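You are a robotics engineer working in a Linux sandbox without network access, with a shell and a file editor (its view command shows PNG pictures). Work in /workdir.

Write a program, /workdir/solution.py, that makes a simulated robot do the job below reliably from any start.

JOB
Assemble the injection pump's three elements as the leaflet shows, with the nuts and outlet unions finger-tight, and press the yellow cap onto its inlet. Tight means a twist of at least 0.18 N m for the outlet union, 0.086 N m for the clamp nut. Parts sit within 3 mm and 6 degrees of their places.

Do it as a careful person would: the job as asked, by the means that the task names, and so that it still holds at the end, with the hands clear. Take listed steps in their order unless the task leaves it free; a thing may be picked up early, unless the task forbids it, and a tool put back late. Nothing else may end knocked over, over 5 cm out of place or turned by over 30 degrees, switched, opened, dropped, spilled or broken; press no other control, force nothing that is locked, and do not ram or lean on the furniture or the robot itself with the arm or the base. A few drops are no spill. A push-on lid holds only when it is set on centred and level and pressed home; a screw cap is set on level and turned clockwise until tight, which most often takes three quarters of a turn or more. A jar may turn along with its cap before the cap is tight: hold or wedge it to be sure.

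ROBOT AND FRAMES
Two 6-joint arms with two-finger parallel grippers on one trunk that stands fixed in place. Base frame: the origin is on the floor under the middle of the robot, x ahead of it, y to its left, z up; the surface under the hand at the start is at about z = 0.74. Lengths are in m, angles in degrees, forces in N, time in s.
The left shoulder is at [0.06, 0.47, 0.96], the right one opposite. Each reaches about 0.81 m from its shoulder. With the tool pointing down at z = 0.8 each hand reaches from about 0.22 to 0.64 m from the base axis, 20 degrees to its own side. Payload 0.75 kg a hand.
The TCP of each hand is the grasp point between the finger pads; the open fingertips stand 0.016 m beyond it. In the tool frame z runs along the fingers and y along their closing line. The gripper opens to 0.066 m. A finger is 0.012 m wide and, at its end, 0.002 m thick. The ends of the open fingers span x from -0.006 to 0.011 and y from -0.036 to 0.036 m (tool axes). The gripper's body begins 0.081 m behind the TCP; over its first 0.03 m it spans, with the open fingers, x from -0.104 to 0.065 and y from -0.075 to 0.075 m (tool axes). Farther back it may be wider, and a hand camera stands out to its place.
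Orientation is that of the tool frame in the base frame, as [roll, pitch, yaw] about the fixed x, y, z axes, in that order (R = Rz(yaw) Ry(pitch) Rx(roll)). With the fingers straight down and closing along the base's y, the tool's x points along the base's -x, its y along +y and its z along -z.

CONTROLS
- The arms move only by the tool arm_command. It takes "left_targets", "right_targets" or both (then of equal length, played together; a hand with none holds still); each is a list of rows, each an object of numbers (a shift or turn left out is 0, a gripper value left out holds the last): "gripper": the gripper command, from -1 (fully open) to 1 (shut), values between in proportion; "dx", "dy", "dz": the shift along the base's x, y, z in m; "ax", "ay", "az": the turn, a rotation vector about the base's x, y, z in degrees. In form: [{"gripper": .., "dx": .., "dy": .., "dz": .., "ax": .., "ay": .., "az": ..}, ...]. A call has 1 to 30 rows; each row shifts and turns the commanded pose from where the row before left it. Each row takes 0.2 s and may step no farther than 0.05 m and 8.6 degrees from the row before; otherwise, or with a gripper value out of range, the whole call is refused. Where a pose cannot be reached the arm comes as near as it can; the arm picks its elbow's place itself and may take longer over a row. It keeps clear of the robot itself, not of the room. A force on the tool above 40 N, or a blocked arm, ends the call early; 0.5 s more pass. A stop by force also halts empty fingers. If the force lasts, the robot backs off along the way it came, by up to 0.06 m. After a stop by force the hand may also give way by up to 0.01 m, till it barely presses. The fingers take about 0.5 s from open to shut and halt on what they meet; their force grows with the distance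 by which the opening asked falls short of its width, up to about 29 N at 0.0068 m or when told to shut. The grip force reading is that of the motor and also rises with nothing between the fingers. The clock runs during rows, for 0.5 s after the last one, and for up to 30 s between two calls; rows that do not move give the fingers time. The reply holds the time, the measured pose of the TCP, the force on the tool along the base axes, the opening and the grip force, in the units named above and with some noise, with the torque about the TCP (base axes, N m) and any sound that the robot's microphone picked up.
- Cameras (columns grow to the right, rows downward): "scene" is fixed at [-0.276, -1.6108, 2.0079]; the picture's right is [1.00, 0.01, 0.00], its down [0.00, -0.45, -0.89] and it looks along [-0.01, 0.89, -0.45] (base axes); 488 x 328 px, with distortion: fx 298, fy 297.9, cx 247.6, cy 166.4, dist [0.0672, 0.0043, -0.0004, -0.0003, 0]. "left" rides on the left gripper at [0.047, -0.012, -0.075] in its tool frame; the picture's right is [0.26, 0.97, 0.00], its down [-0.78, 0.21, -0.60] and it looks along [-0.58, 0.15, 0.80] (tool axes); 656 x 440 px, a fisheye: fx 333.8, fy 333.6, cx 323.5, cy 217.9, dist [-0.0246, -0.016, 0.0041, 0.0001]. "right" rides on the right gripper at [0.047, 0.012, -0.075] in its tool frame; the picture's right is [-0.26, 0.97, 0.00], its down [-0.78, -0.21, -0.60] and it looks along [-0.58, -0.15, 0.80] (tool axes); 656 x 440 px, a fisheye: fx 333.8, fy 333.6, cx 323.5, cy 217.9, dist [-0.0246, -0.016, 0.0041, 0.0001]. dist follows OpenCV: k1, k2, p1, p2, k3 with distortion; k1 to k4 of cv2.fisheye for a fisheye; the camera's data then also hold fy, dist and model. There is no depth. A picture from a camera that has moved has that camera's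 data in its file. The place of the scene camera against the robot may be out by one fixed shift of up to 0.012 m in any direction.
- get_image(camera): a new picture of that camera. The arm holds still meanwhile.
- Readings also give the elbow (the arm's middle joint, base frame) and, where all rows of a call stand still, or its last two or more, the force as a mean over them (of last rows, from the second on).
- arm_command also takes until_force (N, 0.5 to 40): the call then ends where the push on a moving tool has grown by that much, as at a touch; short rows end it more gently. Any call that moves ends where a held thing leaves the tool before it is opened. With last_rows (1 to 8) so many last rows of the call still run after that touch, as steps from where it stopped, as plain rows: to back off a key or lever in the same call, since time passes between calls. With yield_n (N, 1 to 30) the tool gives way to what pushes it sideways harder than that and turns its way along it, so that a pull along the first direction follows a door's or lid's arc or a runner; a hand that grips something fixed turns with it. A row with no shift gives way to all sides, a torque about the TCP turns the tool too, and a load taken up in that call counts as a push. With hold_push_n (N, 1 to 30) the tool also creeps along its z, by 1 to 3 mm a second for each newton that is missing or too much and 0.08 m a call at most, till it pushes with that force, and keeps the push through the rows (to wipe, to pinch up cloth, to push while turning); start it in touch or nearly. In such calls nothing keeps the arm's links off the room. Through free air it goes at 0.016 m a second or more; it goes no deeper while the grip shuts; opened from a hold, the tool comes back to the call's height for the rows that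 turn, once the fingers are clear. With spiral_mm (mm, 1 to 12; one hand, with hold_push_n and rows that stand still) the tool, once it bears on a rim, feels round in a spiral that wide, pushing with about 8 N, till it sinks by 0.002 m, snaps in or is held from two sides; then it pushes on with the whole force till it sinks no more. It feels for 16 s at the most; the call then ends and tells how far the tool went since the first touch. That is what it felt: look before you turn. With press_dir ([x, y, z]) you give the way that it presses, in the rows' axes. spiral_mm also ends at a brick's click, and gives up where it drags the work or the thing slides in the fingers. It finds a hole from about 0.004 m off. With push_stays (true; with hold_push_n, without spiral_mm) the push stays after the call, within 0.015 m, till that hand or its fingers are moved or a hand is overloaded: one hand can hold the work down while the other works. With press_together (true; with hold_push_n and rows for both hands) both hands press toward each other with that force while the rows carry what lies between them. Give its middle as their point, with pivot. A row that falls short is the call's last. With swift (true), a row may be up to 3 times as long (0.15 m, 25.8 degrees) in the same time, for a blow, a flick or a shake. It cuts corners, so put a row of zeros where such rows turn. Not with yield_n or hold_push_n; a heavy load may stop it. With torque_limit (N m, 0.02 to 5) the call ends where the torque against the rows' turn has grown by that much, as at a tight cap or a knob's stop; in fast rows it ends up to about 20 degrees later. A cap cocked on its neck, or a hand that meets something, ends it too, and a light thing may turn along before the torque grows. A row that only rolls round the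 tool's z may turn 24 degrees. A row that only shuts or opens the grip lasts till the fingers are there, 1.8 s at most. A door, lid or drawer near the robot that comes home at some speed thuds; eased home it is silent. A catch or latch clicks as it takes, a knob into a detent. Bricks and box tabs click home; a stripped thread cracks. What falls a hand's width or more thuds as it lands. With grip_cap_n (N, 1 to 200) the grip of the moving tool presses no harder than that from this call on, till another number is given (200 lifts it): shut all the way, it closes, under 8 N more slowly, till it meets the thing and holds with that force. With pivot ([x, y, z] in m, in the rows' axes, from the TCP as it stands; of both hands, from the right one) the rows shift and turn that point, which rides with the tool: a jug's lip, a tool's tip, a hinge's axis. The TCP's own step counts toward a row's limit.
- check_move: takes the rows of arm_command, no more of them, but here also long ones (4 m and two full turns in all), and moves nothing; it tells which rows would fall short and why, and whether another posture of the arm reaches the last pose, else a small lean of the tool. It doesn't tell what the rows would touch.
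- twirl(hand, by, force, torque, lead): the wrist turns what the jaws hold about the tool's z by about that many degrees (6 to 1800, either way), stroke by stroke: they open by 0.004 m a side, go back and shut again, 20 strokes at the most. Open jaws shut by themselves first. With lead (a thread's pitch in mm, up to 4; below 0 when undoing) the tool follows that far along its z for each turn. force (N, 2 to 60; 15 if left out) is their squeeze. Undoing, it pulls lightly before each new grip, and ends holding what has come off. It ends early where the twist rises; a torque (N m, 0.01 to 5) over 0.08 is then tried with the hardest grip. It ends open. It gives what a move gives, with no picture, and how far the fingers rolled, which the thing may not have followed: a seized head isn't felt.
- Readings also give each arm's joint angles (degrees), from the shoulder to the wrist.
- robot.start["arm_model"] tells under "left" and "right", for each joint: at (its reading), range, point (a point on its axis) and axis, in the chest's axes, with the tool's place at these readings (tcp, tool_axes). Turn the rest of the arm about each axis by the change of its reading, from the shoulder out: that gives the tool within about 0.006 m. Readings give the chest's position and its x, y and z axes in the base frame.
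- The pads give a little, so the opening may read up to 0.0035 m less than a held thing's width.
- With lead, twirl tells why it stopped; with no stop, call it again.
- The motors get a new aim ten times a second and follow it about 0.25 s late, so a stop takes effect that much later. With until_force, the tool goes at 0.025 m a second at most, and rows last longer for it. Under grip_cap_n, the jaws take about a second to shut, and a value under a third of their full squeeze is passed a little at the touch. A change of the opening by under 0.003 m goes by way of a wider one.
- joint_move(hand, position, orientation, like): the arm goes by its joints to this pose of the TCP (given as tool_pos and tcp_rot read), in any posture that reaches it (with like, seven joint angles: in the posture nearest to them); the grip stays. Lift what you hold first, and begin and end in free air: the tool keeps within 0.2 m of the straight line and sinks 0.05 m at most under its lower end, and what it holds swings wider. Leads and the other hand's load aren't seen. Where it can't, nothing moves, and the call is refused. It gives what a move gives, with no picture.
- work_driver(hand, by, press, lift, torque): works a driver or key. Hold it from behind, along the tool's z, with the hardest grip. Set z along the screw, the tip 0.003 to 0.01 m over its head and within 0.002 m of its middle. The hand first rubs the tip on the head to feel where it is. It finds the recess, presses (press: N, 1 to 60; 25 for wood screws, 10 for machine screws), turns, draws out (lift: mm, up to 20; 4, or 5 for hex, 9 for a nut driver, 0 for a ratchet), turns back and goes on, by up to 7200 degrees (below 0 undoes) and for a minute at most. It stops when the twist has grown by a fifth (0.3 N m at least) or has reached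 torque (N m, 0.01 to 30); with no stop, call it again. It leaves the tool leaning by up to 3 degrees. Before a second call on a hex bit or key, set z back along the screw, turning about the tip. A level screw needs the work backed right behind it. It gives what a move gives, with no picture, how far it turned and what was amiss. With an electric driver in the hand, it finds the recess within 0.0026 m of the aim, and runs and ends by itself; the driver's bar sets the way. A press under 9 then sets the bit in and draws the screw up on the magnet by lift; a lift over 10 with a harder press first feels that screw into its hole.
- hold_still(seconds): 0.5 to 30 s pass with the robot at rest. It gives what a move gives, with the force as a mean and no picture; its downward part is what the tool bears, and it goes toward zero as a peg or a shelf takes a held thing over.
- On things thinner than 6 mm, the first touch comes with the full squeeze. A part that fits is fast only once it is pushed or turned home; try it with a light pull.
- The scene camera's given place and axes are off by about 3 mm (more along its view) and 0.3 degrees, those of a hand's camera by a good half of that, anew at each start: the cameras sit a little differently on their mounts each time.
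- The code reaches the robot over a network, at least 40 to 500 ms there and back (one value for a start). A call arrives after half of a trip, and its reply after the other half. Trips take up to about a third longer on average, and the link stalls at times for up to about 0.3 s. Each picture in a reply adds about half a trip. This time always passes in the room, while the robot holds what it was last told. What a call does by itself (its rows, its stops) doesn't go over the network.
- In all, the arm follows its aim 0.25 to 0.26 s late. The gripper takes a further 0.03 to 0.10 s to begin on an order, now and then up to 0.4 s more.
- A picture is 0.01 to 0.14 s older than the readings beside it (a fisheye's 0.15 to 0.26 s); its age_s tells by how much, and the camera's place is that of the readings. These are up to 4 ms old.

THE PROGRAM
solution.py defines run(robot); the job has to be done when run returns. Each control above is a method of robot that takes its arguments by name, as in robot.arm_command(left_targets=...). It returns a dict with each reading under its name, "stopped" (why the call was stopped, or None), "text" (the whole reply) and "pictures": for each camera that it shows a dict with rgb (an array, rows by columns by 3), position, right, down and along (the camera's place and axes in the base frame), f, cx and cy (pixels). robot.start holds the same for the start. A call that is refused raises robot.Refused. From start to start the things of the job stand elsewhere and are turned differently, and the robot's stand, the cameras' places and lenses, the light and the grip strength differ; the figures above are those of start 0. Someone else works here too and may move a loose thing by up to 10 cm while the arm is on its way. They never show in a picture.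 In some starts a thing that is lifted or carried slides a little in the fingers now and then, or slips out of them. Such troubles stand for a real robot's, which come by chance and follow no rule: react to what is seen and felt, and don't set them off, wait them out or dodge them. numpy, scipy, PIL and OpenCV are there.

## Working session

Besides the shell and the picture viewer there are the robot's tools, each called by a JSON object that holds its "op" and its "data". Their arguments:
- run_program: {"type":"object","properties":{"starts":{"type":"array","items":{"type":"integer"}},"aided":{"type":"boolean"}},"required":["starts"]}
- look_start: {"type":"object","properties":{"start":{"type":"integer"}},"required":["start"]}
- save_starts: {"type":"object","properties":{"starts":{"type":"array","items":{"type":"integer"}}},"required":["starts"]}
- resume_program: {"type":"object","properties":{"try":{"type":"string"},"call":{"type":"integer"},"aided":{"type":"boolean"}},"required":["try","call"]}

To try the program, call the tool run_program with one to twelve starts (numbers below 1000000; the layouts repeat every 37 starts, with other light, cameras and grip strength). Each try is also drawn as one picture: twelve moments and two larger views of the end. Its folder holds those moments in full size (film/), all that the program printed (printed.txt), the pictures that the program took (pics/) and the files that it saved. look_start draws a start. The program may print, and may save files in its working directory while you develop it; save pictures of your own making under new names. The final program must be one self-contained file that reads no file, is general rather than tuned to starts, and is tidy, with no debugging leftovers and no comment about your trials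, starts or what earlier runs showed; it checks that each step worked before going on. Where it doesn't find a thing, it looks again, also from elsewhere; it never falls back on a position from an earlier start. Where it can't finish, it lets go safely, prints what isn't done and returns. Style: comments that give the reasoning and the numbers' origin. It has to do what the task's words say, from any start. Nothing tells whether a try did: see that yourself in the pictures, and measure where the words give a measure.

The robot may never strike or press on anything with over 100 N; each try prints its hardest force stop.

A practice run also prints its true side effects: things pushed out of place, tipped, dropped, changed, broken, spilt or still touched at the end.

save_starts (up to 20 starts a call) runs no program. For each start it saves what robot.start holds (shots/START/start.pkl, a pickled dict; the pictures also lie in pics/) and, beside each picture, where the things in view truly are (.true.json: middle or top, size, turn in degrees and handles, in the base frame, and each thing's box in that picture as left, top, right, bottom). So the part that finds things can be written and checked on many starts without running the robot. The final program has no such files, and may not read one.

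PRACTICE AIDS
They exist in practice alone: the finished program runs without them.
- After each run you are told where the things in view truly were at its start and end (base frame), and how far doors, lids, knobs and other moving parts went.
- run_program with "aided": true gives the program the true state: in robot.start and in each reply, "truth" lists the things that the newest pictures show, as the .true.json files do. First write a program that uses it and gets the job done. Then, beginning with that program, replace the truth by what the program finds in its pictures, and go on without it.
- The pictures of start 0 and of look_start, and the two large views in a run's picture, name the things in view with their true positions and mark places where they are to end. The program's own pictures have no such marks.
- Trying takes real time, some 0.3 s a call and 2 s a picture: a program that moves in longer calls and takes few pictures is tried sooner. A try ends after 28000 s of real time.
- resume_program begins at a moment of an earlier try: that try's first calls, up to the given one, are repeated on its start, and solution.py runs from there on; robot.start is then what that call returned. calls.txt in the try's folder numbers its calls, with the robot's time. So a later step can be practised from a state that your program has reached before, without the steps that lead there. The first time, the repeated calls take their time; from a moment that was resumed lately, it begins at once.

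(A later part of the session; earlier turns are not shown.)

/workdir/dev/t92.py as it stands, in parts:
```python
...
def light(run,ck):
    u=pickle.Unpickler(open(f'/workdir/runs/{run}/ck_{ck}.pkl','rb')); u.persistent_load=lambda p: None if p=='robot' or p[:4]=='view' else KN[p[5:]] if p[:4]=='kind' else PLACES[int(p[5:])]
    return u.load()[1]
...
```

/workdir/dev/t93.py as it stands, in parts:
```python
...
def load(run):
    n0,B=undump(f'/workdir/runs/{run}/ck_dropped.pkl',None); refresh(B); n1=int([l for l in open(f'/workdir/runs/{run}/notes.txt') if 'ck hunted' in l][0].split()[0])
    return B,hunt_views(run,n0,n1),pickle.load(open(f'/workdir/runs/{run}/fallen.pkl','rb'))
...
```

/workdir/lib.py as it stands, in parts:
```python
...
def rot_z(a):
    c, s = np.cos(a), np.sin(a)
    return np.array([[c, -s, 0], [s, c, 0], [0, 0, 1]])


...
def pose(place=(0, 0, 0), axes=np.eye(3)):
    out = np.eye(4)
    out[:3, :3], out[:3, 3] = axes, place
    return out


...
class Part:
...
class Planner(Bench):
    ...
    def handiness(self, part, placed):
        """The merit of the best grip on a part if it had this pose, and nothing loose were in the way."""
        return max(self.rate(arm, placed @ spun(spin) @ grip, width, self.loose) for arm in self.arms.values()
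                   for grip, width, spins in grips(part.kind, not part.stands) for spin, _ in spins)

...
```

{"op": "run_program", "data": {"starts": [2,3,5,7,10,17,25,28], "aided": true}}

```text
start 2: the program ran to its end; ended at 693 s after 360 calls; force stops 0; side effects: none; picture: runs/048_start2/film.png
truly, at the start (base frame, m): flanged barrel middle [0.65, 0.363, 0.776], turned -90.0 degrees; delivery valve middle [0.495, 0.353, 0.759], turned -90.0 degrees; delivery spring middle [0.487, -0.206, 0.755], turned -89.0 degrees; flanged barrel middle [0.65, 0.305, 0.776], turned -90.0 degrees; delivery valve middle [0.495, 0.295, 0.759], turned -90.0 degrees; delivery spring middle [0.501, -0.259, 0.755], turned -94.0 degrees; flanged barrel middle [0.65, 0.247, 0.776], turned -90.0 degrees; valve seat middle [0.545, 0.208, 0.751], turned -97.0 degrees; delivery valve middle [0.495, 0.237, 0.759], turned -90.0 degrees; delivery spring middle [0.492, -0.296, 0.755], turned -97.0 degrees; clamp plate middle [0.65, -0.28, 0.759], turned -90.0 degrees; outlet union middle [0.443, -0.076, 0.769], turned -74.0 degrees; outlet union middle [0.595, -0.205, 0.769], turned -71.0 degrees; outlet union middle [0.465, -0.359, 0.769], turned -87.0 degrees; clamp nut middle [0.552, -0.295, 0.746], turned -115.0 degrees
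truly, at the end (base frame, m): flanged barrel middle [0.65, 0.363, 0.776], turned -90.0 degrees; delivery valve middle [0.566, 0.079, 0.896], turned -7.0 degrees; delivery spring middle [0.487, -0.206, 0.755], turned -89.0 degrees; flanged barrel middle [0.65, 0.305, 0.776], turned -90.0 degrees; valve seat middle [0.565, 0.08, 0.885], turned 48.0 degrees; delivery spring middle [0.566, 0.079, 0.912], turned -89.0 degrees; flanged barrel middle [0.565, 0.08, 0.858], turned -91.0 degrees; valve seat middle [0.545, 0.209, 0.751], turned -97.0 degrees; delivery valve middle [0.495, 0.237, 0.759], turned -90.0 degrees; delivery spring middle [0.492, -0.296, 0.755], turned -97.0 degrees; clamp plate middle [0.65, -0.28, 0.759], turned -90.0 degrees; outlet union middle [0.443, -0.076, 0.769], turned -74.0 degrees; outlet union middle [0.595, -0.205, 0.769], turned -71.0 degrees; outlet union middle [0.465, -0.359, 0.769], turned -87.0 degrees; clamp nut middle [0.47, -0.423, 0.746], turned -101.0 degrees; clamp nut middle [0.552, -0.295, 0.746], turned -115.0 degrees
valve seat at y = 50 mm: practice drop
delivery valve at y = 50 mm: practice drop
delivery spring at y = 50 mm: practice drop
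built 4
wall 553 (robot 485) cpu 50 calls 360 pics 78 MB 306

start 3: the program ran to its end; ended at 613 s after 350 calls; force stops 0; side effects: none; picture: runs/048_start3/film.png
truly, at the start (base frame, m): flanged barrel middle [0.65, 0.363, 0.776], turned -90.0 degrees; valve seat middle [0.443, 0.368, 0.751], turned -72.0 degrees; delivery spring middle [0.497, -0.22, 0.755], turned -89.0 degrees; flanged barrel middle [0.65, 0.305, 0.776], turned -90.0 degrees; valve seat middle [0.547, 0.335, 0.751], turned -101.0 degrees; delivery valve middle [0.495, 0.295, 0.759], turned -90.0 degrees; delivery spring middle [0.494, -0.272, 0.755], turned -96.0 degrees; flanged barrel middle [0.65, 0.247, 0.776], turned -90.0 degrees; valve seat middle [0.559, 0.26, 0.751], turned -123.0 degrees; delivery spring middle [0.495, -0.308, 0.755], turned -90.0 degrees; clamp plate middle [0.65, -0.28, 0.759], turned -90.0 degrees; outlet union middle [0.448, -0.084, 0.769], turned -75.0 degrees; outlet union middle [0.561, -0.241, 0.769], turned -113.0 degrees; outlet union middle [0.575, -0.317, 0.769], turned -64.0 degrees; clamp nut middle [0.455, -0.359, 0.746], turned -54.0 degrees; dust cap middle [0.598, 0.463, 0.748], turned -100.0 degrees
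truly, at the end (base frame, m): flanged barrel middle [0.65, 0.363, 0.776], turned -90.0 degrees; delivery spring middle [0.497, -0.22, 0.755], turned -89.0 degrees; flanged barrel middle [0.65, 0.305, 0.776], turned -90.0 degrees; delivery valve middle [0.565, -0.019, 0.896], turned -99.0 degrees; delivery spring middle [0.565, -0.019, 0.912], turned -60.0 degrees; flanged barrel middle [0.565, -0.02, 0.858], turned -90.0 degrees; valve seat middle [0.565, -0.02, 0.885], turned 18.0 degrees; delivery valve middle [0.496, 0.237, 0.76], turned -92.0 degrees; delivery spring middle [0.495, -0.308, 0.755], turned -90.0 degrees; clamp plate middle [0.65, -0.28, 0.759], turned -90.0 degrees; outlet union middle [0.448, -0.084, 0.769], turned -75.0 degrees; outlet union middle [0.561, -0.241, 0.769], turned -113.0 degrees; outlet union middle [0.575, -0.317, 0.769], turned -64.0 degrees; clamp nut middle [0.512, -0.363, 0.746], turned -81.0 degrees
valve seat at y = -50 mm: practice drop
valve seat at y = -50 mm: the jaws did not close on the valve seat as they should
delivery valve at y = -50 mm: practice drop
delivery spring at y = -50 mm: practice drop
built 4
wall 523 (robot 439) cpu 61 calls 350 pics 76 MB 307

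start 5: the program ran to its end; ended at 548 s after 296 calls; force stops 0; side effects: none; picture: runs/048_start5/film.png
truly, at the start (base frame, m): flanged barrel middle [0.65, 0.363, 0.776], turned -90.0 degrees; valve seat middle [0.457, 0.366, 0.751], turned -77.0 degrees; delivery valve middle [0.495, 0.353, 0.759], turned -90.0 degrees; delivery spring middle [0.487, -0.209, 0.755], turned -96.0 degrees; flanged barrel middle [0.65, 0.305, 0.776], turned -90.0 degrees; valve seat middle [0.574, 0.318, 0.751], turned -70.0 degrees; delivery valve middle [0.495, 0.295, 0.759], turned -90.0 degrees; delivery spring middle [0.497, -0.259, 0.755], turned -79.0 degrees; flanged barrel middle [0.65, 0.247, 0.776], turned -90.0 degrees; valve seat middle [0.555, 0.261, 0.751], turned -52.0 degrees; delivery valve middle [0.495, 0.237, 0.759], turned -90.0 degrees; delivery spring middle [0.503, -0.298, 0.755], turned -85.0 degrees; clamp plate middle [0.65, -0.28, 0.759], turned -90.0 degrees; outlet union middle [0.449, -0.099, 0.769], turned -94.0 degrees; outlet union middle [0.554, -0.223, 0.769], turned -122.0 degrees; outlet union middle [0.579, -0.319, 0.769], turned -94.0 degrees
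truly, at the end (base frame, m): flanged barrel middle [0.65, 0.363, 0.776], turned -90.0 degrees; valve seat middle [0.565, 0.079, 0.885], turned -49.0 degrees; delivery valve middle [0.566, 0.079, 0.896], turned 59.0 degrees; delivery spring middle [0.566, 0.079, 0.912], turned 43.0 degrees; flanged barrel middle [0.65, 0.305, 0.776], turned -90.0 degrees; valve seat middle [0.574, 0.318, 0.751], turned -70.0 degrees; delivery spring middle [0.497, -0.259, 0.755], turned -79.0 degrees; flanged barrel middle [0.565, 0.08, 0.858], turned -90.0 degrees; valve seat middle [0.555, 0.261, 0.751], turned -52.0 degrees; delivery spring middle [0.503, -0.298, 0.755], turned -85.0 degrees; clamp plate middle [0.65, -0.28, 0.759], turned -90.0 degrees; outlet union middle [0.449, -0.099, 0.769], turned -94.0 degrees; outlet union middle [0.554, -0.223, 0.769], turned -122.0 degrees; outlet union middle [0.579, -0.319, 0.769], turned -94.0 degrees; clamp nut middle [0.435, -0.388, 0.746], turned -69.0 degrees; clamp nut middle [0.6, -0.435, 0.746], turned -101.0 degrees
valve seat at y = 50 mm: practice drop
delivery valve at y = 50 mm: practice drop
delivery spring at y = 50 mm: practice drop
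built 4
wall 455 (robot 389) cpu 46 calls 296 pics 64 MB 299

start 7: the program ran to its end; ended at 441 s after 264 calls; force stops 0; side effects: none; picture: runs/048_start7/film.png
truly, at the start (base frame, m): flanged barrel middle [0.65, 0.363, 0.776], turned -90.0 degrees; valve seat middle [0.54, 0.36, 0.751], turned -60.0 degrees; delivery valve middle [0.495, 0.353, 0.759], turned -90.0 degrees; delivery spring middle [0.496, -0.192, 0.755], turned -94.0 degrees; flanged barrel middle [0.65, 0.305, 0.776], turned -90.0 degrees; valve seat middle [0.555, 0.288, 0.751], turned -107.0 degrees; delivery valve middle [0.495, 0.295, 0.759], turned -90.0 degrees; delivery spring middle [0.495, -0.265, 0.755], turned -85.0 degrees; flanged barrel middle [0.65, 0.247, 0.776], turned -90.0 degrees; valve seat middle [0.594, 0.235, 0.751], turned -93.0 degrees; delivery valve middle [0.495, 0.237, 0.759], turned -90.0 degrees; delivery spring middle [0.491, -0.32, 0.755], turned -89.0 degrees; clamp plate middle [0.65, -0.28, 0.759], turned -90.0 degrees; outlet union middle [0.444, -0.164, 0.769], turned -96.0 degrees; outlet union middle [0.596, -0.232, 0.769], turned -93.0 degrees; outlet union middle [0.575, -0.298, 0.769], turned -71.0 degrees
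truly, at the end (base frame, m): flanged barrel middle [0.565, 0.03, 0.858], turned -90.0 degrees; delivery spring middle [0.496, -0.192, 0.755], turned -94.0 degrees; flanged barrel middle [0.65, 0.305, 0.776], turned -90.0 degrees; valve seat middle [0.565, 0.03, 0.885], turned 147.0 degrees; delivery spring middle [0.565, 0.031, 0.912], turned 49.0 degrees; delivery valve middle [0.566, 0.03, 0.896], turned 36.0 degrees; delivery spring middle [0.491, -0.32, 0.755], turned -89.0 degrees; outlet union middle [0.444, -0.164, 0.769], turned -96.0 degrees; outlet union middle [0.575, -0.298, 0.769], turned -71.0 degrees; clamp nut middle [0.415, -0.326, 0.746], turned -119.0 degrees
valve seat at y = 0 mm: practice drop
delivery valve at y = 0 mm: practice drop
delivery spring at y = 0 mm: practice drop
built 4
wall 412 (robot 337) cpu 39 calls 264 pics 57 MB 300

start 10: the program ran to its end; ended at 904 s after 537 calls; force stops 1, the hardest at 47 N; side effects: inject spring1 on the floor; picture: runs/048_start10/film.png
truly, at the start (base frame, m): flanged barrel middle [0.65, 0.363, 0.776], turned -90.0 degrees; valve seat middle [0.573, 0.333, 0.751], turned -93.0 degrees; delivery valve middle [0.495, 0.353, 0.759], turned -90.0 degrees; delivery spring middle [0.493, -0.202, 0.755], turned -86.0 degrees; flanged barrel middle [0.65, 0.305, 0.776], turned -90.0 degrees; valve seat middle [0.56, 0.277, 0.751], turned -84.0 degrees; delivery spring middle [0.499, -0.239, 0.755], turned -90.0 degrees; flanged barrel middle [0.65, 0.247, 0.776], turned -90.0 degrees; valve seat middle [0.591, 0.225, 0.751], turned -115.0 degrees; clamp plate middle [0.65, -0.28, 0.759], turned -90.0 degrees; outlet union middle [0.576, -0.204, 0.769], turned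 -122.0 degrees; outlet union middle [0.582, -0.282, 0.769], turned -98.0 degrees; outlet union middle [0.454, -0.36, 0.769], turned -101.0 degrees; dust cap middle [0.462, 0.328, 0.748], turned -84.0 degrees
truly, at the end (base frame, m): flanged barrel middle [0.565, 0.03, 0.858], turned -90.0 degrees; delivery valve middle [0.495, 0.353, 0.759], turned -90.0 degrees; flanged barrel middle [0.65, 0.305, 0.776], turned -90.0 degrees; valve seat middle [0.56, 0.277, 0.751], turned -84.0 degrees; flanged barrel middle [0.65, 0.247, 0.776], turned -90.0 degrees; valve seat middle [0.591, 0.225, 0.751], turned -115.0 degrees; delivery valve middle [0.495, 0.237, 0.759], turned -93.0 degrees; delivery spring middle [0.495, -0.298, 0.755], turned -115.0 degrees; clamp plate middle [0.65, -0.28, 0.759], turned -90.0 degrees; outlet union middle [0.576, -0.204, 0.769], turned -122.0 degrees; outlet union middle [0.582, -0.282, 0.769], turned -98.0 degrees; outlet union middle [0.454, -0.36, 0.769], turned -101.0 degrees; clamp nut middle [0.58, -0.442, 0.746], turned -123.0 degrees; clamp nut middle [0.69, -0.417, 0.746], turned -100.0 degrees; dust cap middle [0.462, 0.328, 0.748], turned -84.0 degrees
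valve seat at y = 0 mm: practice drop
valve seat at y = 0 mm: the valve seat has to be gripped another way
valve seat at y = 0 mm: the valve seat is no longer where it was
valve seat at y = 0 mm: the valve seat is no longer where it was
delivery valve at y = 0 mm: practice drop
delivery valve at y = 0 mm: stopped in row 1 (left hand): the force on the tool passed its limit at 47 N (the readings are from after the stop); the commanded pose is now the measured one
delivery spring at y = 0 mm: practice drop
delivery spring at y = 0 mm: the delivery spring slipped out
delivery spring at y = 0 mm: no delivery spring was found
FAILED delivery spring at y = 0 mm RuntimeError('given up')
built 3
wall 729 (robot 614) cpu 94 calls 537 pics 127 MB 470

start 17: the program ran to its end; ended at 437 s after 237 calls; force stops 0; side effects: none; picture: runs/048_start17/film.png
truly, at the start (base frame, m): flanged barrel middle [0.65, 0.363, 0.776], turned -90.0 degrees; valve seat middle [0.57, 0.336, 0.751], turned -103.0 degrees; delivery valve middle [0.495, 0.353, 0.759], turned -90.0 degrees; delivery spring middle [0.497, -0.205, 0.755], turned -86.0 degrees; flanged barrel middle [0.65, 0.305, 0.776], turned -90.0 degrees; valve seat middle [0.506, 0.2, 0.751], turned -115.0 degrees; delivery valve middle [0.495, 0.295, 0.759], turned -90.0 degrees; delivery spring middle [0.495, -0.25, 0.755], turned -90.0 degrees; flanged barrel middle [0.65, 0.247, 0.776], turned -90.0 degrees; valve seat middle [0.448, 0.163, 0.751], turned -73.0 degrees; delivery valve middle [0.495, 0.237, 0.759], turned -90.0 degrees; delivery spring middle [0.489, -0.319, 0.755], turned -84.0 degrees; clamp plate middle [0.65, -0.28, 0.759], turned -90.0 degrees; outlet union middle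 [0.596, -0.181, 0.769], turned -90.0 degrees; outlet union middle [0.453, -0.16, 0.769], turned -64.0 degrees; outlet union middle [0.587, -0.254, 0.769], turned -99.0 degrees
truly, at the end (base frame, m): flanged barrel middle [0.65, 0.363, 0.776], turned -90.0 degrees; valve seat middle [0.57, 0.336, 0.751], turned -103.0 degrees; delivery valve middle [0.495, 0.353, 0.759], turned -90.0 degrees; flanged barrel middle [0.65, 0.305, 0.776], turned -90.0 degrees; valve seat middle [0.506, 0.2, 0.751], turned -115.0 degrees; delivery valve middle [0.495, 0.295, 0.759], turned -90.0 degrees; flanged barrel middle [0.565, 0.08, 0.858], turned -90.0 degrees; valve seat middle [0.237, 0.318, 0.749], turned -130.0 degrees; delivery valve middle [0.495, 0.237, 0.759], turned -90.0 degrees; delivery spring middle [0.489, -0.319, 0.755], turned -84.0 degrees; clamp plate middle [0.65, -0.28, 0.759], turned -90.0 degrees; outlet union middle [0.596, -0.181, 0.769], turned -90.0 degrees; outlet union middle [0.453, -0.16, 0.769], turned -64.0 degrees; outlet union middle [0.587, -0.254, 0.769], turned -99.0 degrees; clamp nut middle [0.452, -0.35, 0.746], turned -126.0 degrees; dust cap middle [0.642, 0.427, 0.748], turned -71.0 degrees
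valve seat at y = 50 mm: the valve seat is no longer where it was
valve seat at y = 50 mm: practice drop
valve seat at y = 50 mm: no valve seat was found
FAILED valve seat at y = 50 mm RuntimeError('given up')
built 1
wall 386 (robot 309) cpu 60 calls 237 pics 60 MB 459

start 25: the program ran to its end; ended at 1109 s after 529 calls; force stops 0; side effects: none; picture: runs/048_start25/film.png
truly, at the start (base frame, m): flanged barrel middle [0.65, 0.363, 0.776], turned -90.0 degrees; valve seat middle [0.565, 0.368, 0.751], turned -71.0 degrees; delivery spring middle [0.502, -0.203, 0.755], turned -95.0 degrees; flanged barrel middle [0.65, 0.305, 0.776], turned -90.0 degrees; valve seat middle [0.452, 0.259, 0.751], turned -71.0 degrees; delivery valve middle [0.495, 0.295, 0.759], turned -90.0 degrees; delivery spring middle [0.5, -0.236, 0.755], turned -95.0 degrees; flanged barrel middle [0.65, 0.247, 0.776], turned -90.0 degrees; valve seat middle [0.593, 0.283, 0.751], turned -92.0 degrees; delivery spring middle [0.503, -0.282, 0.755], turned -75.0 degrees; clamp plate middle [0.65, -0.28, 0.759], turned -90.0 degrees; outlet union middle [0.553, -0.215, 0.769], turned -87.0 degrees; outlet union middle [0.593, -0.267, 0.769], turned -73.0 degrees; outlet union middle [0.546, -0.316, 0.769], turned -90.0 degrees; clamp nut middle [0.42, -0.363, 0.746], turned -68.0 degrees; clamp nut middle [0.482, -0.389, 0.746], turned -116.0 degrees
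truly, at the end (base frame, m): flanged barrel middle [0.565, 0.03, 0.858], turned -90.0 degrees; valve seat middle [0.564, 0.031, 0.885], turned 29.0 degrees; delivery valve middle [0.564, 0.03, 0.896], turned 176.0 degrees; delivery spring middle [0.502, -0.203, 0.755], turned -95.0 degrees; flanged barrel middle [0.65, 0.305, 0.776], turned -90.0 degrees; delivery spring middle [0.5, -0.236, 0.755], turned -95.0 degrees; flanged barrel middle [0.65, 0.247, 0.776], turned -90.0 degrees; valve seat middle [0.593, 0.283, 0.751], turned -92.0 degrees; delivery spring middle [0.565, 0.03, 0.912], turned 126.0 degrees; clamp plate middle [0.65, -0.28, 0.759], turned -90.0 degrees; outlet union middle [0.553, -0.215, 0.769], turned -87.0 degrees; outlet union middle [0.593, -0.267, 0.769], turned -73.0 degrees; outlet union middle [0.546, -0.316, 0.769], turned -90.0 degrees; clamp nut middle [0.42, -0.364, 0.746], turned -68.0 degrees; clamp nut middle [0.482, -0.389, 0.746], turned -116.0 degrees
valve seat at y = 0 mm: the valve seat is no longer where it was
valve seat at y = 0 mm: practice drop
valve seat at y = 0 mm: the hand has met something
valve seat at y = 0 mm: the valve seat is no longer where it was
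delivery valve at y = 0 mm: practice drop
delivery spring at y = 0 mm: practice drop
built 4
wall 849 (robot 711) cpu 106 calls 529 pics 129 MB 468

start 28: the program ran to its end; ended at 706 s after 333 calls; force stops 0; side effects: none; picture: runs/048_start28/film.png
truly, at the start (base frame, m): flanged barrel middle [0.65, 0.363, 0.776], turned -90.0 degrees; valve seat middle [0.444, 0.344, 0.751], turned -108.0 degrees; delivery valve middle [0.495, 0.353, 0.759], turned -90.0 degrees; delivery spring middle [0.501, -0.212, 0.755], turned -91.0 degrees; flanged barrel middle [0.65, 0.305, 0.776], turned -90.0 degrees; valve seat middle [0.674, 0.193, 0.751], turned -130.0 degrees; delivery valve middle [0.495, 0.295, 0.759], turned -90.0 degrees; delivery spring middle [0.493, -0.279, 0.755], turned -89.0 degrees; flanged barrel middle [0.65, 0.247, 0.776], turned -90.0 degrees; valve seat middle [0.55, 0.255, 0.751], turned -91.0 degrees; delivery valve middle [0.495, 0.237, 0.759], turned -90.0 degrees; delivery spring middle [0.486, -0.306, 0.755], turned -86.0 degrees; clamp plate middle [0.65, -0.28, 0.759], turned -90.0 degrees; outlet union middle [0.564, -0.187, 0.769], turned -86.0 degrees; outlet union middle [0.56, -0.235, 0.769], turned -87.0 degrees; outlet union middle [0.443, -0.267, 0.769], turned -95.0 degrees
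truly, at the end (base frame, m): flanged barrel middle [0.565, 0.03, 0.858], turned -90.0 degrees; delivery valve middle [0.565, 0.03, 0.896], turned -96.0 degrees; delivery spring middle [0.501, -0.212, 0.755], turned -91.0 degrees; flanged barrel middle [0.65, 0.305, 0.776], turned -90.0 degrees; valve seat middle [0.674, 0.193, 0.751], turned -130.0 degrees; delivery spring middle [0.564, 0.031, 0.912], turned 85.0 degrees; flanged barrel middle [0.65, 0.247, 0.776], turned -90.0 degrees; valve seat middle [0.564, 0.03, 0.885], turned 27.0 degrees; delivery spring middle [0.486, -0.306, 0.755], turned -86.0 degrees; clamp plate middle [0.65, -0.28, 0.759], turned -90.0 degrees; outlet union middle [0.564, -0.187, 0.769], turned -86.0 degrees; outlet union middle [0.56, -0.235, 0.769], turned -87.0 degrees; outlet union middle [0.443, -0.267, 0.769], turned -95.0 degrees; clamp nut middle [0.606, -0.412, 0.746], turned -54.0 degrees; clamp nut middle [0.448, -0.35, 0.746], turned -123.0 degrees
valve seat at y = 0 mm: practice drop
delivery valve at y = 0 mm: practice drop
delivery spring at y = 0 mm: practice drop
built 4
wall 551 (robot 466) cpu 48 calls 333 pics 71 MB 301
```

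```bash
cd /workdir; for s in 10 25; do echo "=== $s"; sed -n '/DROP valve seat/,$p' runs/048_start$s/notes.txt | grep -v "carried\|== ck\| pump \| at \|rubbed\|plan " | awk '!/candidate/ || !c++ {print} /fetch/{c=0}' | awk '/hone/{h=h $0 "\n"; next} /TROUBLE|!!/{printf "%s",h} {h=""; print}' | cut -c1-150 | head -$((s==10?70:24)); done; grep -A1 "DROP" runs/048_start17/notes.txt | cut -c1-200; grep carried runs/048_start17/notes.txt | tail -1
```

```text
=== 10
114 DROP valve seat [507.7 171.9 892.3]
114 TROUBLE lib.Trouble: practice drop ['mount', 'attempt', 'insert', 'insert', 'carry', 'travel', 'follow']
129   candidate valve seat 0.78 0.12 [488.3 200.7 749.5] 102.00 T[-2.1 1.2 -1.2] y-151 t102 z-129
129 found valve seat 0.78 [488.3 200.7 749.5]
129 fetch left valve seat -6.33 90.00 -89.70 102.00 27.68
132 inspect [1.0 2.3 0.0 0.0 0.0 3.0] 0.47 138 T[-3.6 -1.4 -1.2] y-151 t102 z-129
132 TROUBLE lib.Trouble: the valve seat has to be gripped another way ['mount', 'attempt', 'bring', 'fetch']
134 fetch left valve seat -14.72 125.00 -149.70 102.00 102.01
137 inspect [-0.9 -2.4 0.0 0.0 0.0 -1.5] 0.37 119 T[-2.5 1.2 -1.2] y-151 t102 z-129
137 TROUBLE lib.Trouble: the valve seat is no longer where it was ['mount', 'attempt', 'bring', 'fetch', 'inspect']
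151   candidate valve seat 0.65 0.27 [488.1 200.9 749.5] 102.00 T[-1.9 1.0 -1.2] y-151 t102 z-129
212 found valve seat 0.58 [488.1 201.3 749.5]
213 fetch left valve seat -16.61 155.00 -109.70 102.00 102.03
217 inspect [-3.8 1.8 1.3 1.9 0.8 3.3] 0.76 91 T[1.4 -1.6 -2.1] y-151 t102 z-129
224 closed 20.10 [0.7 -1.0 2.8 -0.5 -0.8 0.2]
227 in hand [1.2 -0.7 -2.0 -0.8 -0.1 -0.8] 0.55 145 T[0.7 -1.3 -0.8] y-153 t103 z-92
233 in hand [-0.1 -0.8 -0.3 -0.2 -0.1 -0.1] 0.64 143 T[-0.3 0.8 0.5] y158 t100 z-100
236 down [-1.1 0.5 -1.1 -0.1 -0.1 -0.3]
253   candidate valve seat 0.84 0.12 [378.6 18.6 749.5] 102.00 T[-0.5 0.8 -1.3] y159 t102 z-129
253 found valve seat 0.84 [378.6 18.6 749.5]
253 fetch right valve seat 4.24 50.00 -89.70 102.00 27.62
257 inspect [-1.6 2.1 0.0 0.0 0.0 3.0] 0.41 147 T[0.6 -1.1 -1.3] y159 t102 z-129
257 TROUBLE lib.Trouble: the valve seat is no longer where it was ['mount', 'attempt', 'bring', 'fetch', 'inspect']
274   candidate valve seat 0.69 0.27 [378.6 19.1 749.5] 102.00 T[-0.5 0.3 -1.3] y159 t102 z-129
274 found valve seat 0.69 [378.6 19.1 749.5]
275 fetch left valve seat 4.12 90.00 -89.70 102.00 27.68
278 inspect [0.2 -1.6 0.0 0.0 0.0 -1.5] 0.66 141 T[-0.5 1.8 -1.3] y159 t102 z-129
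281 closed 13.10 [-1.4 0.1 0.9 0.2 0.4 0.2]
284 in hand [-0.2 1.2 -1.5 -1.9 0.9 2.6] 0.37 224 T[0.3 1.6 0.3] y159 t102 z-91
288 in hand [-1.0 -0.2 -2.1 1.2 1.5 3.0] 0.54 225 T[0.0 0.9 0.3] y158 t28 z-96
290 down [-0.8 0.0 -0.9 0.0 0.0 -0.1]
307   candidate valve seat 0.73 0.00 [375.9 25.8 752.2] 0.0036 T[1.2 -1.5 -2.0] y152 t0 z-123
307 found valve seat 0.73 [375.9 25.8 752.2]
308 fetch left valve seat 10.43 35.00 -39.70 0.0036 0.0284
311 inspect [1.5 -0.1 -0.2 0.0 0.0 0.0] 0.56 148 T[-0.3 -1.3 -1.8] y152 t0 z-123
315 closed 12.90 [0.4 0.3 0.6 0.5 -0.5 0.2]
318 in hand [0.0 -1.1 -1.6 1.1 -0.1 0.0] 0.59 227 T[-0.2 0.9 -0.1] y154 t0 z-85
323 in hand [0.9 -0.6 -2.8 -0.4 -1.2 -0.1] 0.58 225 T[0.2 -0.3 -1.9] y-152 t3 z28
334 locate [0.2 0.3 0.8 -0.3 0.4 0.0] 0.73 82 T[0.6 -0.3 -1.3] y-152 t0 z11
334 fetch left delivery valve 7.85 35.00 -39.70 0.0072 0.0284
337 inspect [-0.1 0.0 0.1 0.0 0.0 0.0] 0.68 62 T[0.2 -0.1 -0.8] y-90 t0 z-117
342 closed 10.40 [-0.5 -0.1 0.5 -0.4 0.0 -0.2]
345 in hand [0.4 0.3 0.1 0.5 -0.9 0.0] 0.74 125 T[0.8 -0.5 -1.0] y-90 t0 z-78
346 DROP delivery valve [451.1 304.4 825.9]
346 TROUBLE lib.Trouble: practice drop ['mount', 'attempt', 'insert', 'insert', 'carry', 'travel', 'follow']
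361   candidate delivery valve 1.12 0.00 [381.5 359.4 745.7] 79.00 T[-0.2 0.0 -0.3] y-75 t79 z-127
361 found delivery valve 1.12 [381.5 359.4 745.7]
361 fetch left delivery valve 3.24 40.00 60.30 79.00 0.0284
364 inspect [-1.3 1.2 0.3 0.2 0.5 1.1] 0.72 76 T[1.1 -1.0 -0.7] y-75 t79 z-127
369 fetch left delivery valve 2.41 45.00 70.30 78.45 5.05
371 travel short of room -13.00
375 inspect [-0.3 -1.2 0.2 0.4 1.3 1.0] 0.69 72 T[1.5 0.5 -1.2] y-75 t79 z-127
379 closed 10.30 [-0.5 0.8 0.7 0.0 -0.3 -0.1]
382 in hand [0.0 -0.1 0.0 -0.6 -2.1 -0.3] 0.56 103 T[2.0 0.0 -1.9] y-76 t80 z-88
386 in hand [-0.1 0.0 -0.1 -0.3 0.3 0.1] 0.51 103 T[-0.1 0.7 -0.9] y59 t6 z-95
388 down [-0.6 0.4 1.3 -0.1 0.2 -0.1]
391 fetch left delivery valve 10.40 35.00 -39.70 0.00 0.0284
394 inspect [-0.7 -1.3 0.0 0.0 0.0 0.0] 0.75 80 T[0.0 1.2 -0.1] y59 t0 z-123
399 closed 10.60 [-0.1 0.3 1.3 -0.1 0.3 -0.1]
402 in hand [-0.2 0.2 -0.1 0.2 -0.6 0.0] 0.69 125 T[0.5 1.2 0.3] y59 t0 z-84
407 in hand [-0.3 0.2 0.3 -0.2 0.0 0.0] 0.61 125 T[0.7 -0.8 -0.6] y39 t0 z42
417 locate [0.3 -0.1 0.7 -0.3 0.0 0.0] 0.55 61 T[0.0 0.0 -0.4] y39 t0 z19
418 fetch right delivery spring 9.71 50.00 50.30 0.0077 0.0284
421 inspect [-1.1 -0.2 -1.2 0.0 0.0 0.0] 0.8681685 240 T[3.0 -1.0 0.3] y-90 t0 z-117
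425 closed 10.40 [-0.1 -0.7 1.1 -0.1 0.2 -0.2]
428 in hand [1.0 -0.3 0.3 -1.0 0.1 0.0] 1.0068828 240 T[2.5 -0.5 0.3] y-90 t2 z-78
429 DROP delivery spring [437.5 -240.9 839.1]
429 TROUBLE lib.Trouble: practice drop ['mount', 'attempt', 'insert', 'insert', 'carry', 'travel', 'follow']
444   candidate delivery spring 1.01 0.00 [452.1 -252.6 746.6] 90.39 T[2.4 -0.6 -1.5] y-43 t90 z-125
444 found delivery spring 1.01 [452.1 -252.6 746.6]
=== 25
130 DROP valve seat [475.1 211.1 878.1]
130 TROUBLE lib.Trouble: practice drop ['mount', 'attempt', 'insert', 'insert', 'carry', 'travel', 'follow']
145   candidate valve seat 0.57 0.12 [457.0 281.9 749.3] 98.64 T[1.4 2.5 -0.2] y-118 t102 z-129
206 found valve seat 0.55 [457.0 281.9 749.3]
207 fetch left valve seat -6.80 90.00 -90.29 98.64 27.66
210 inspect [1.6 1.0 0.0 0.0 0.0 6.0] 0.54 139 T[-0.8 0.6 -0.2] y-118 t102 z-129
214 fetch left valve seat -7.76 125.00 -150.29 98.64 102.00
217 inspect [-0.8 0.2 0.5 0.8 1.7 -2.4] 0.38 124 T[0.3 0.7 -0.3] y-118 t102 z-129
217 TROUBLE lib.Trouble: the valve seat is no longer where it was ['mount', 'attempt', 'bring', 'fetch', 'inspect']
231   candidate valve seat 0.45 0.27 [457.0 281.9 749.2] 98.36 T[1.4 2.5 0.0] y-118 t102 z-129
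292 found valve seat 0.44 [457.0 281.9 749.2]
293 fetch left valve seat -8.17 145.00 -110.29 98.36 102.00
296 inspect [-0.3 2.1 0.9 0.3 0.3 0.7] 0.52 106 T[1.6 0.3 -0.8] y-118 t102 z-129
300 closed 21.20 [0.5 0.0 1.0 -0.5 -0.6 0.1]
303 in hand [0.3 -0.2 1.5 0.3 0.5 0.9] 0.65 145 T[2.3 -0.1 -0.9] y-119 t102 z-88
306 in hand [0.0 -0.1 0.0 0.4 -0.2 1.0] 0.60 143 T[-0.3 -0.3 -1.1] y163 t104 z-100
310 down [1.4 -0.9 1.7 -0.3 -0.3 0.1]
327   candidate valve seat 0.81 0.12 [383.9 17.5 749.5] 102.00 T[-0.8 2.3 -0.3] y163 t102 z-129
327 found valve seat 0.81 [383.9 17.5 749.5]
327 fetch right valve seat 4.79 80.00 89.71 102.00 27.64
330 inspect [0.8 1.5 0.0 0.0 0.0 0.0] 0.71 173 T[-1.6 0.8 -0.3] y163 t102 z-129
334 closed 12.70 [0.1 0.5 1.1 0.3 -0.3 0.3]
337 in hand [0.0 -0.2 1.6 2.2 -0.9 -0.1] 0.50 225 T[-1.1 0.4 -1.1] y165 t104 z-92
342 in hand [0.1 0.6 -0.4 0.8 -0.2 0.4] 0.55 224 T[0.1 1.5 -0.4] y-21 t28 z-97
154 DROP valve seat [339.3 256.0 834.3]
154 TROUBLE lib.Trouble: practice drop ['mount', 'attempt', 'insert', 'insert', 'carry', 'travel', 'follow']
153 carried [435.8 389.1 334.2 365.2 465.8 538.7 560.9 236.2 252.9 264.0 234.0 160.0 100.0 82.1 779.8 783.4 800.5 838.5 888.4 914.6 917.2]
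```

```bash
cd /workdir && awk '$1>=364 && $1<=371 || $1>=444 && $1<=480' runs/048_start10/notes.txt | grep -v "== ck\|candid" | cut -c1-220 | head -30; echo; awk '$1>=210 && $1<=214' runs/048_start25/notes.txt | cut -c1-150; cat > dev/t98.py <<'EOF'
from t92 import *
L=pickle.load(open('/workdir/runs/048_start10/log.pkl','rb'))
for n,name,k,r,t in L:
    if 362<=n<=368 and 'left_tool_pos' in r: print(n,name,r['left_tool_pos'],r['left_joint angles'],r['left_wrist_force'],r['left_elbow'],len(k.get('left_targets',[])))
B=light('048_start17','p02')
part=[p for p in B.loose if p.kind is SEAT][0]
for x in (0.22,0.24,0.27,0.3):
  for y in (0.0,0.15,0.32):
    out=[]
    for yaw in (0,90,180,270):
        S=SEAT.stances[1]; part.pose=pose([x,y,TABLE],rot_z(yaw*DEG))@pose(Part(SEAT,S).middle*(UP-1))@S
        out.append(B.handiness(part,part.pose))
    print(x,y,np.array(out))
EOF
cd dev; python3 t98.py
```

```text
364 inspect [-1.3 1.2 0.3 0.2 0.5 1.1] 0.72 76 T[1.1 -1.0 -0.7] y-75 t79 z-127
365 hone [3.7 -3.1 -2.9 0.1 0.1 -0.2]
366 !! arm_command None stopped in row 1 (left hand): the force on the tool passed its limit at 47 N (the readings are from after the stop); the commanded pose is now the measured one []
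366 TROUBLE lib.Trouble: stopped in row 1 (left hand): the force on the tool passed its limit at 47 N (the readings are from after the stop); the commanded pose is now the measured one ['mount', 'attempt', 'bring', 'fetc
369 plan -inf
369 fetch left delivery valve 2.41 45.00 70.30 78.45 5.05
371 travel short of room -13.00
444 found delivery spring 1.01 [452.1 -252.6 746.6]
444 plan -inf
444 fetch right delivery spring -4.58 80.00 90.30 90.39 17.77
447 inspect [1.5 -1.0 -0.7 -1.3 1.2 -0.7] 0.70801413 240 T[0.9 0.4 -0.6] y-43 t90 z-125
448 hone [-1.0 0.7 -3.7 0.1 0.0 -0.1]
449 hone [-1.1 0.6 -3.6 0.1 0.0 -0.1]
450 hone [-1.1 0.7 -3.6 0.2 0.0 -0.1]
451 hone [-1.2 0.6 -3.6 -0.1 -0.1 0.2]
454 closed 10.20 [1.4 -0.6 3.8 0.2 0.3 -0.2]
455 !! arm_command thud stopped in row 13 (right hand): the held thing left the tool; the commanded pose is now the measured one []
455 TROUBLE lib.Trouble: the delivery spring slipped out ['mount', 'attempt', 'bring', 'fetch', 'glide', 'follow', 'follow', 'play', 'order', 'check_hold']
457 !! arm_command thud, thud, thud, thud None []

210 inspect [1.6 1.0 0.0 0.0 0.0 6.0] 0.54 139 T[-0.8 0.6 -0.2] y-118 t102 z-129
211 hone [-3.2 -1.8 -10.5 0.1 0.1 -0.5]
212 hone [-3.4 -1.8 -10.5 0.0 -0.1 -0.6]
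212 TROUBLE lib.Trouble: the hand has met something ['mount', 'attempt', 'bring', 'fetch', 'hone']
212 == ck trouble212 call 212 t 428.50 wall 377
214 plan -inf
214 fetch left valve seat -7.76 125.00 -150.29 98.64 102.00
362 arm_command [0.3274, 0.3741, 0.8066] [4.8, 8.5, 0.0, 160.6, 139.2, 34.0, -140.8] [4.4, 0.0, -5.3] [0.163, 0.4592, 1.2474] 30
363 joint_move [0.3267, 0.3744, 0.8058] [4.9, 8.5, 0.0, 160.6, 139.2, 33.7, -140.7] [1.1, 1.0, -6.1] [0.163, 0.4592, 1.2474] 0
365 arm_command [0.3569, 0.3523, 0.7618] [11.1, 24.2, 0.0, 152.8, 152.9, 39.6, -148.7] [-21.9, 9.2, 31.2] [0.2328, 0.4376, 1.2096] 15
366 arm_command [0.3566, 0.3521, 0.7621] [11.3, 24.0, 0.0, 152.9, 153.0, 39.3, -148.5] [-5.7, 1.7, 6.6] [0.2314, 0.4334, 1.2084] 1
367 joint_move [0.3574, 0.3515, 0.7633] [11.3, 23.9, 0.0, 152.9, 153.0, 39.7, -148.6] [1.3, -0.7, 2.5] [0.2314, 0.4334, 1.2084] 0
368 arm_command [0.3574, 0.3515, 0.7634] [11.3, 23.9, 0.0, 152.9, 153.0, 39.7, -148.6] [1.0, -0.5, 2.6] [0.2314, 0.4334, 1.2084] 1
0.22 0.0 [2.17 6.27 2.17 6.  ]
0.22 0.15 [2.45 6.48 1.96 6.  ]
0.22 0.32 [1.98 7.   1.43 6.  ]
0.24 0.0 [5.95 6.32 5.95 6.  ]
0.24 0.15 [5.73 6.55 4.74 6.  ]
0.24 0.32 [5.17 7.08 4.39 6.  ]
0.27 0.0 [7.43 6.39 7.43 6.  ]
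0.27 0.15 [7.52 6.64 7.57 6.  ]
0.27 0.32 [6.72 7.17 6.09 6.  ]
0.3 0.0 [7.36 6.46 7.36 6.  ]
0.3 0.15 [7.44 6.72 7.51 6.  ]
0.3 0.32 [6.63 7.25 6.34 6.  ]
```

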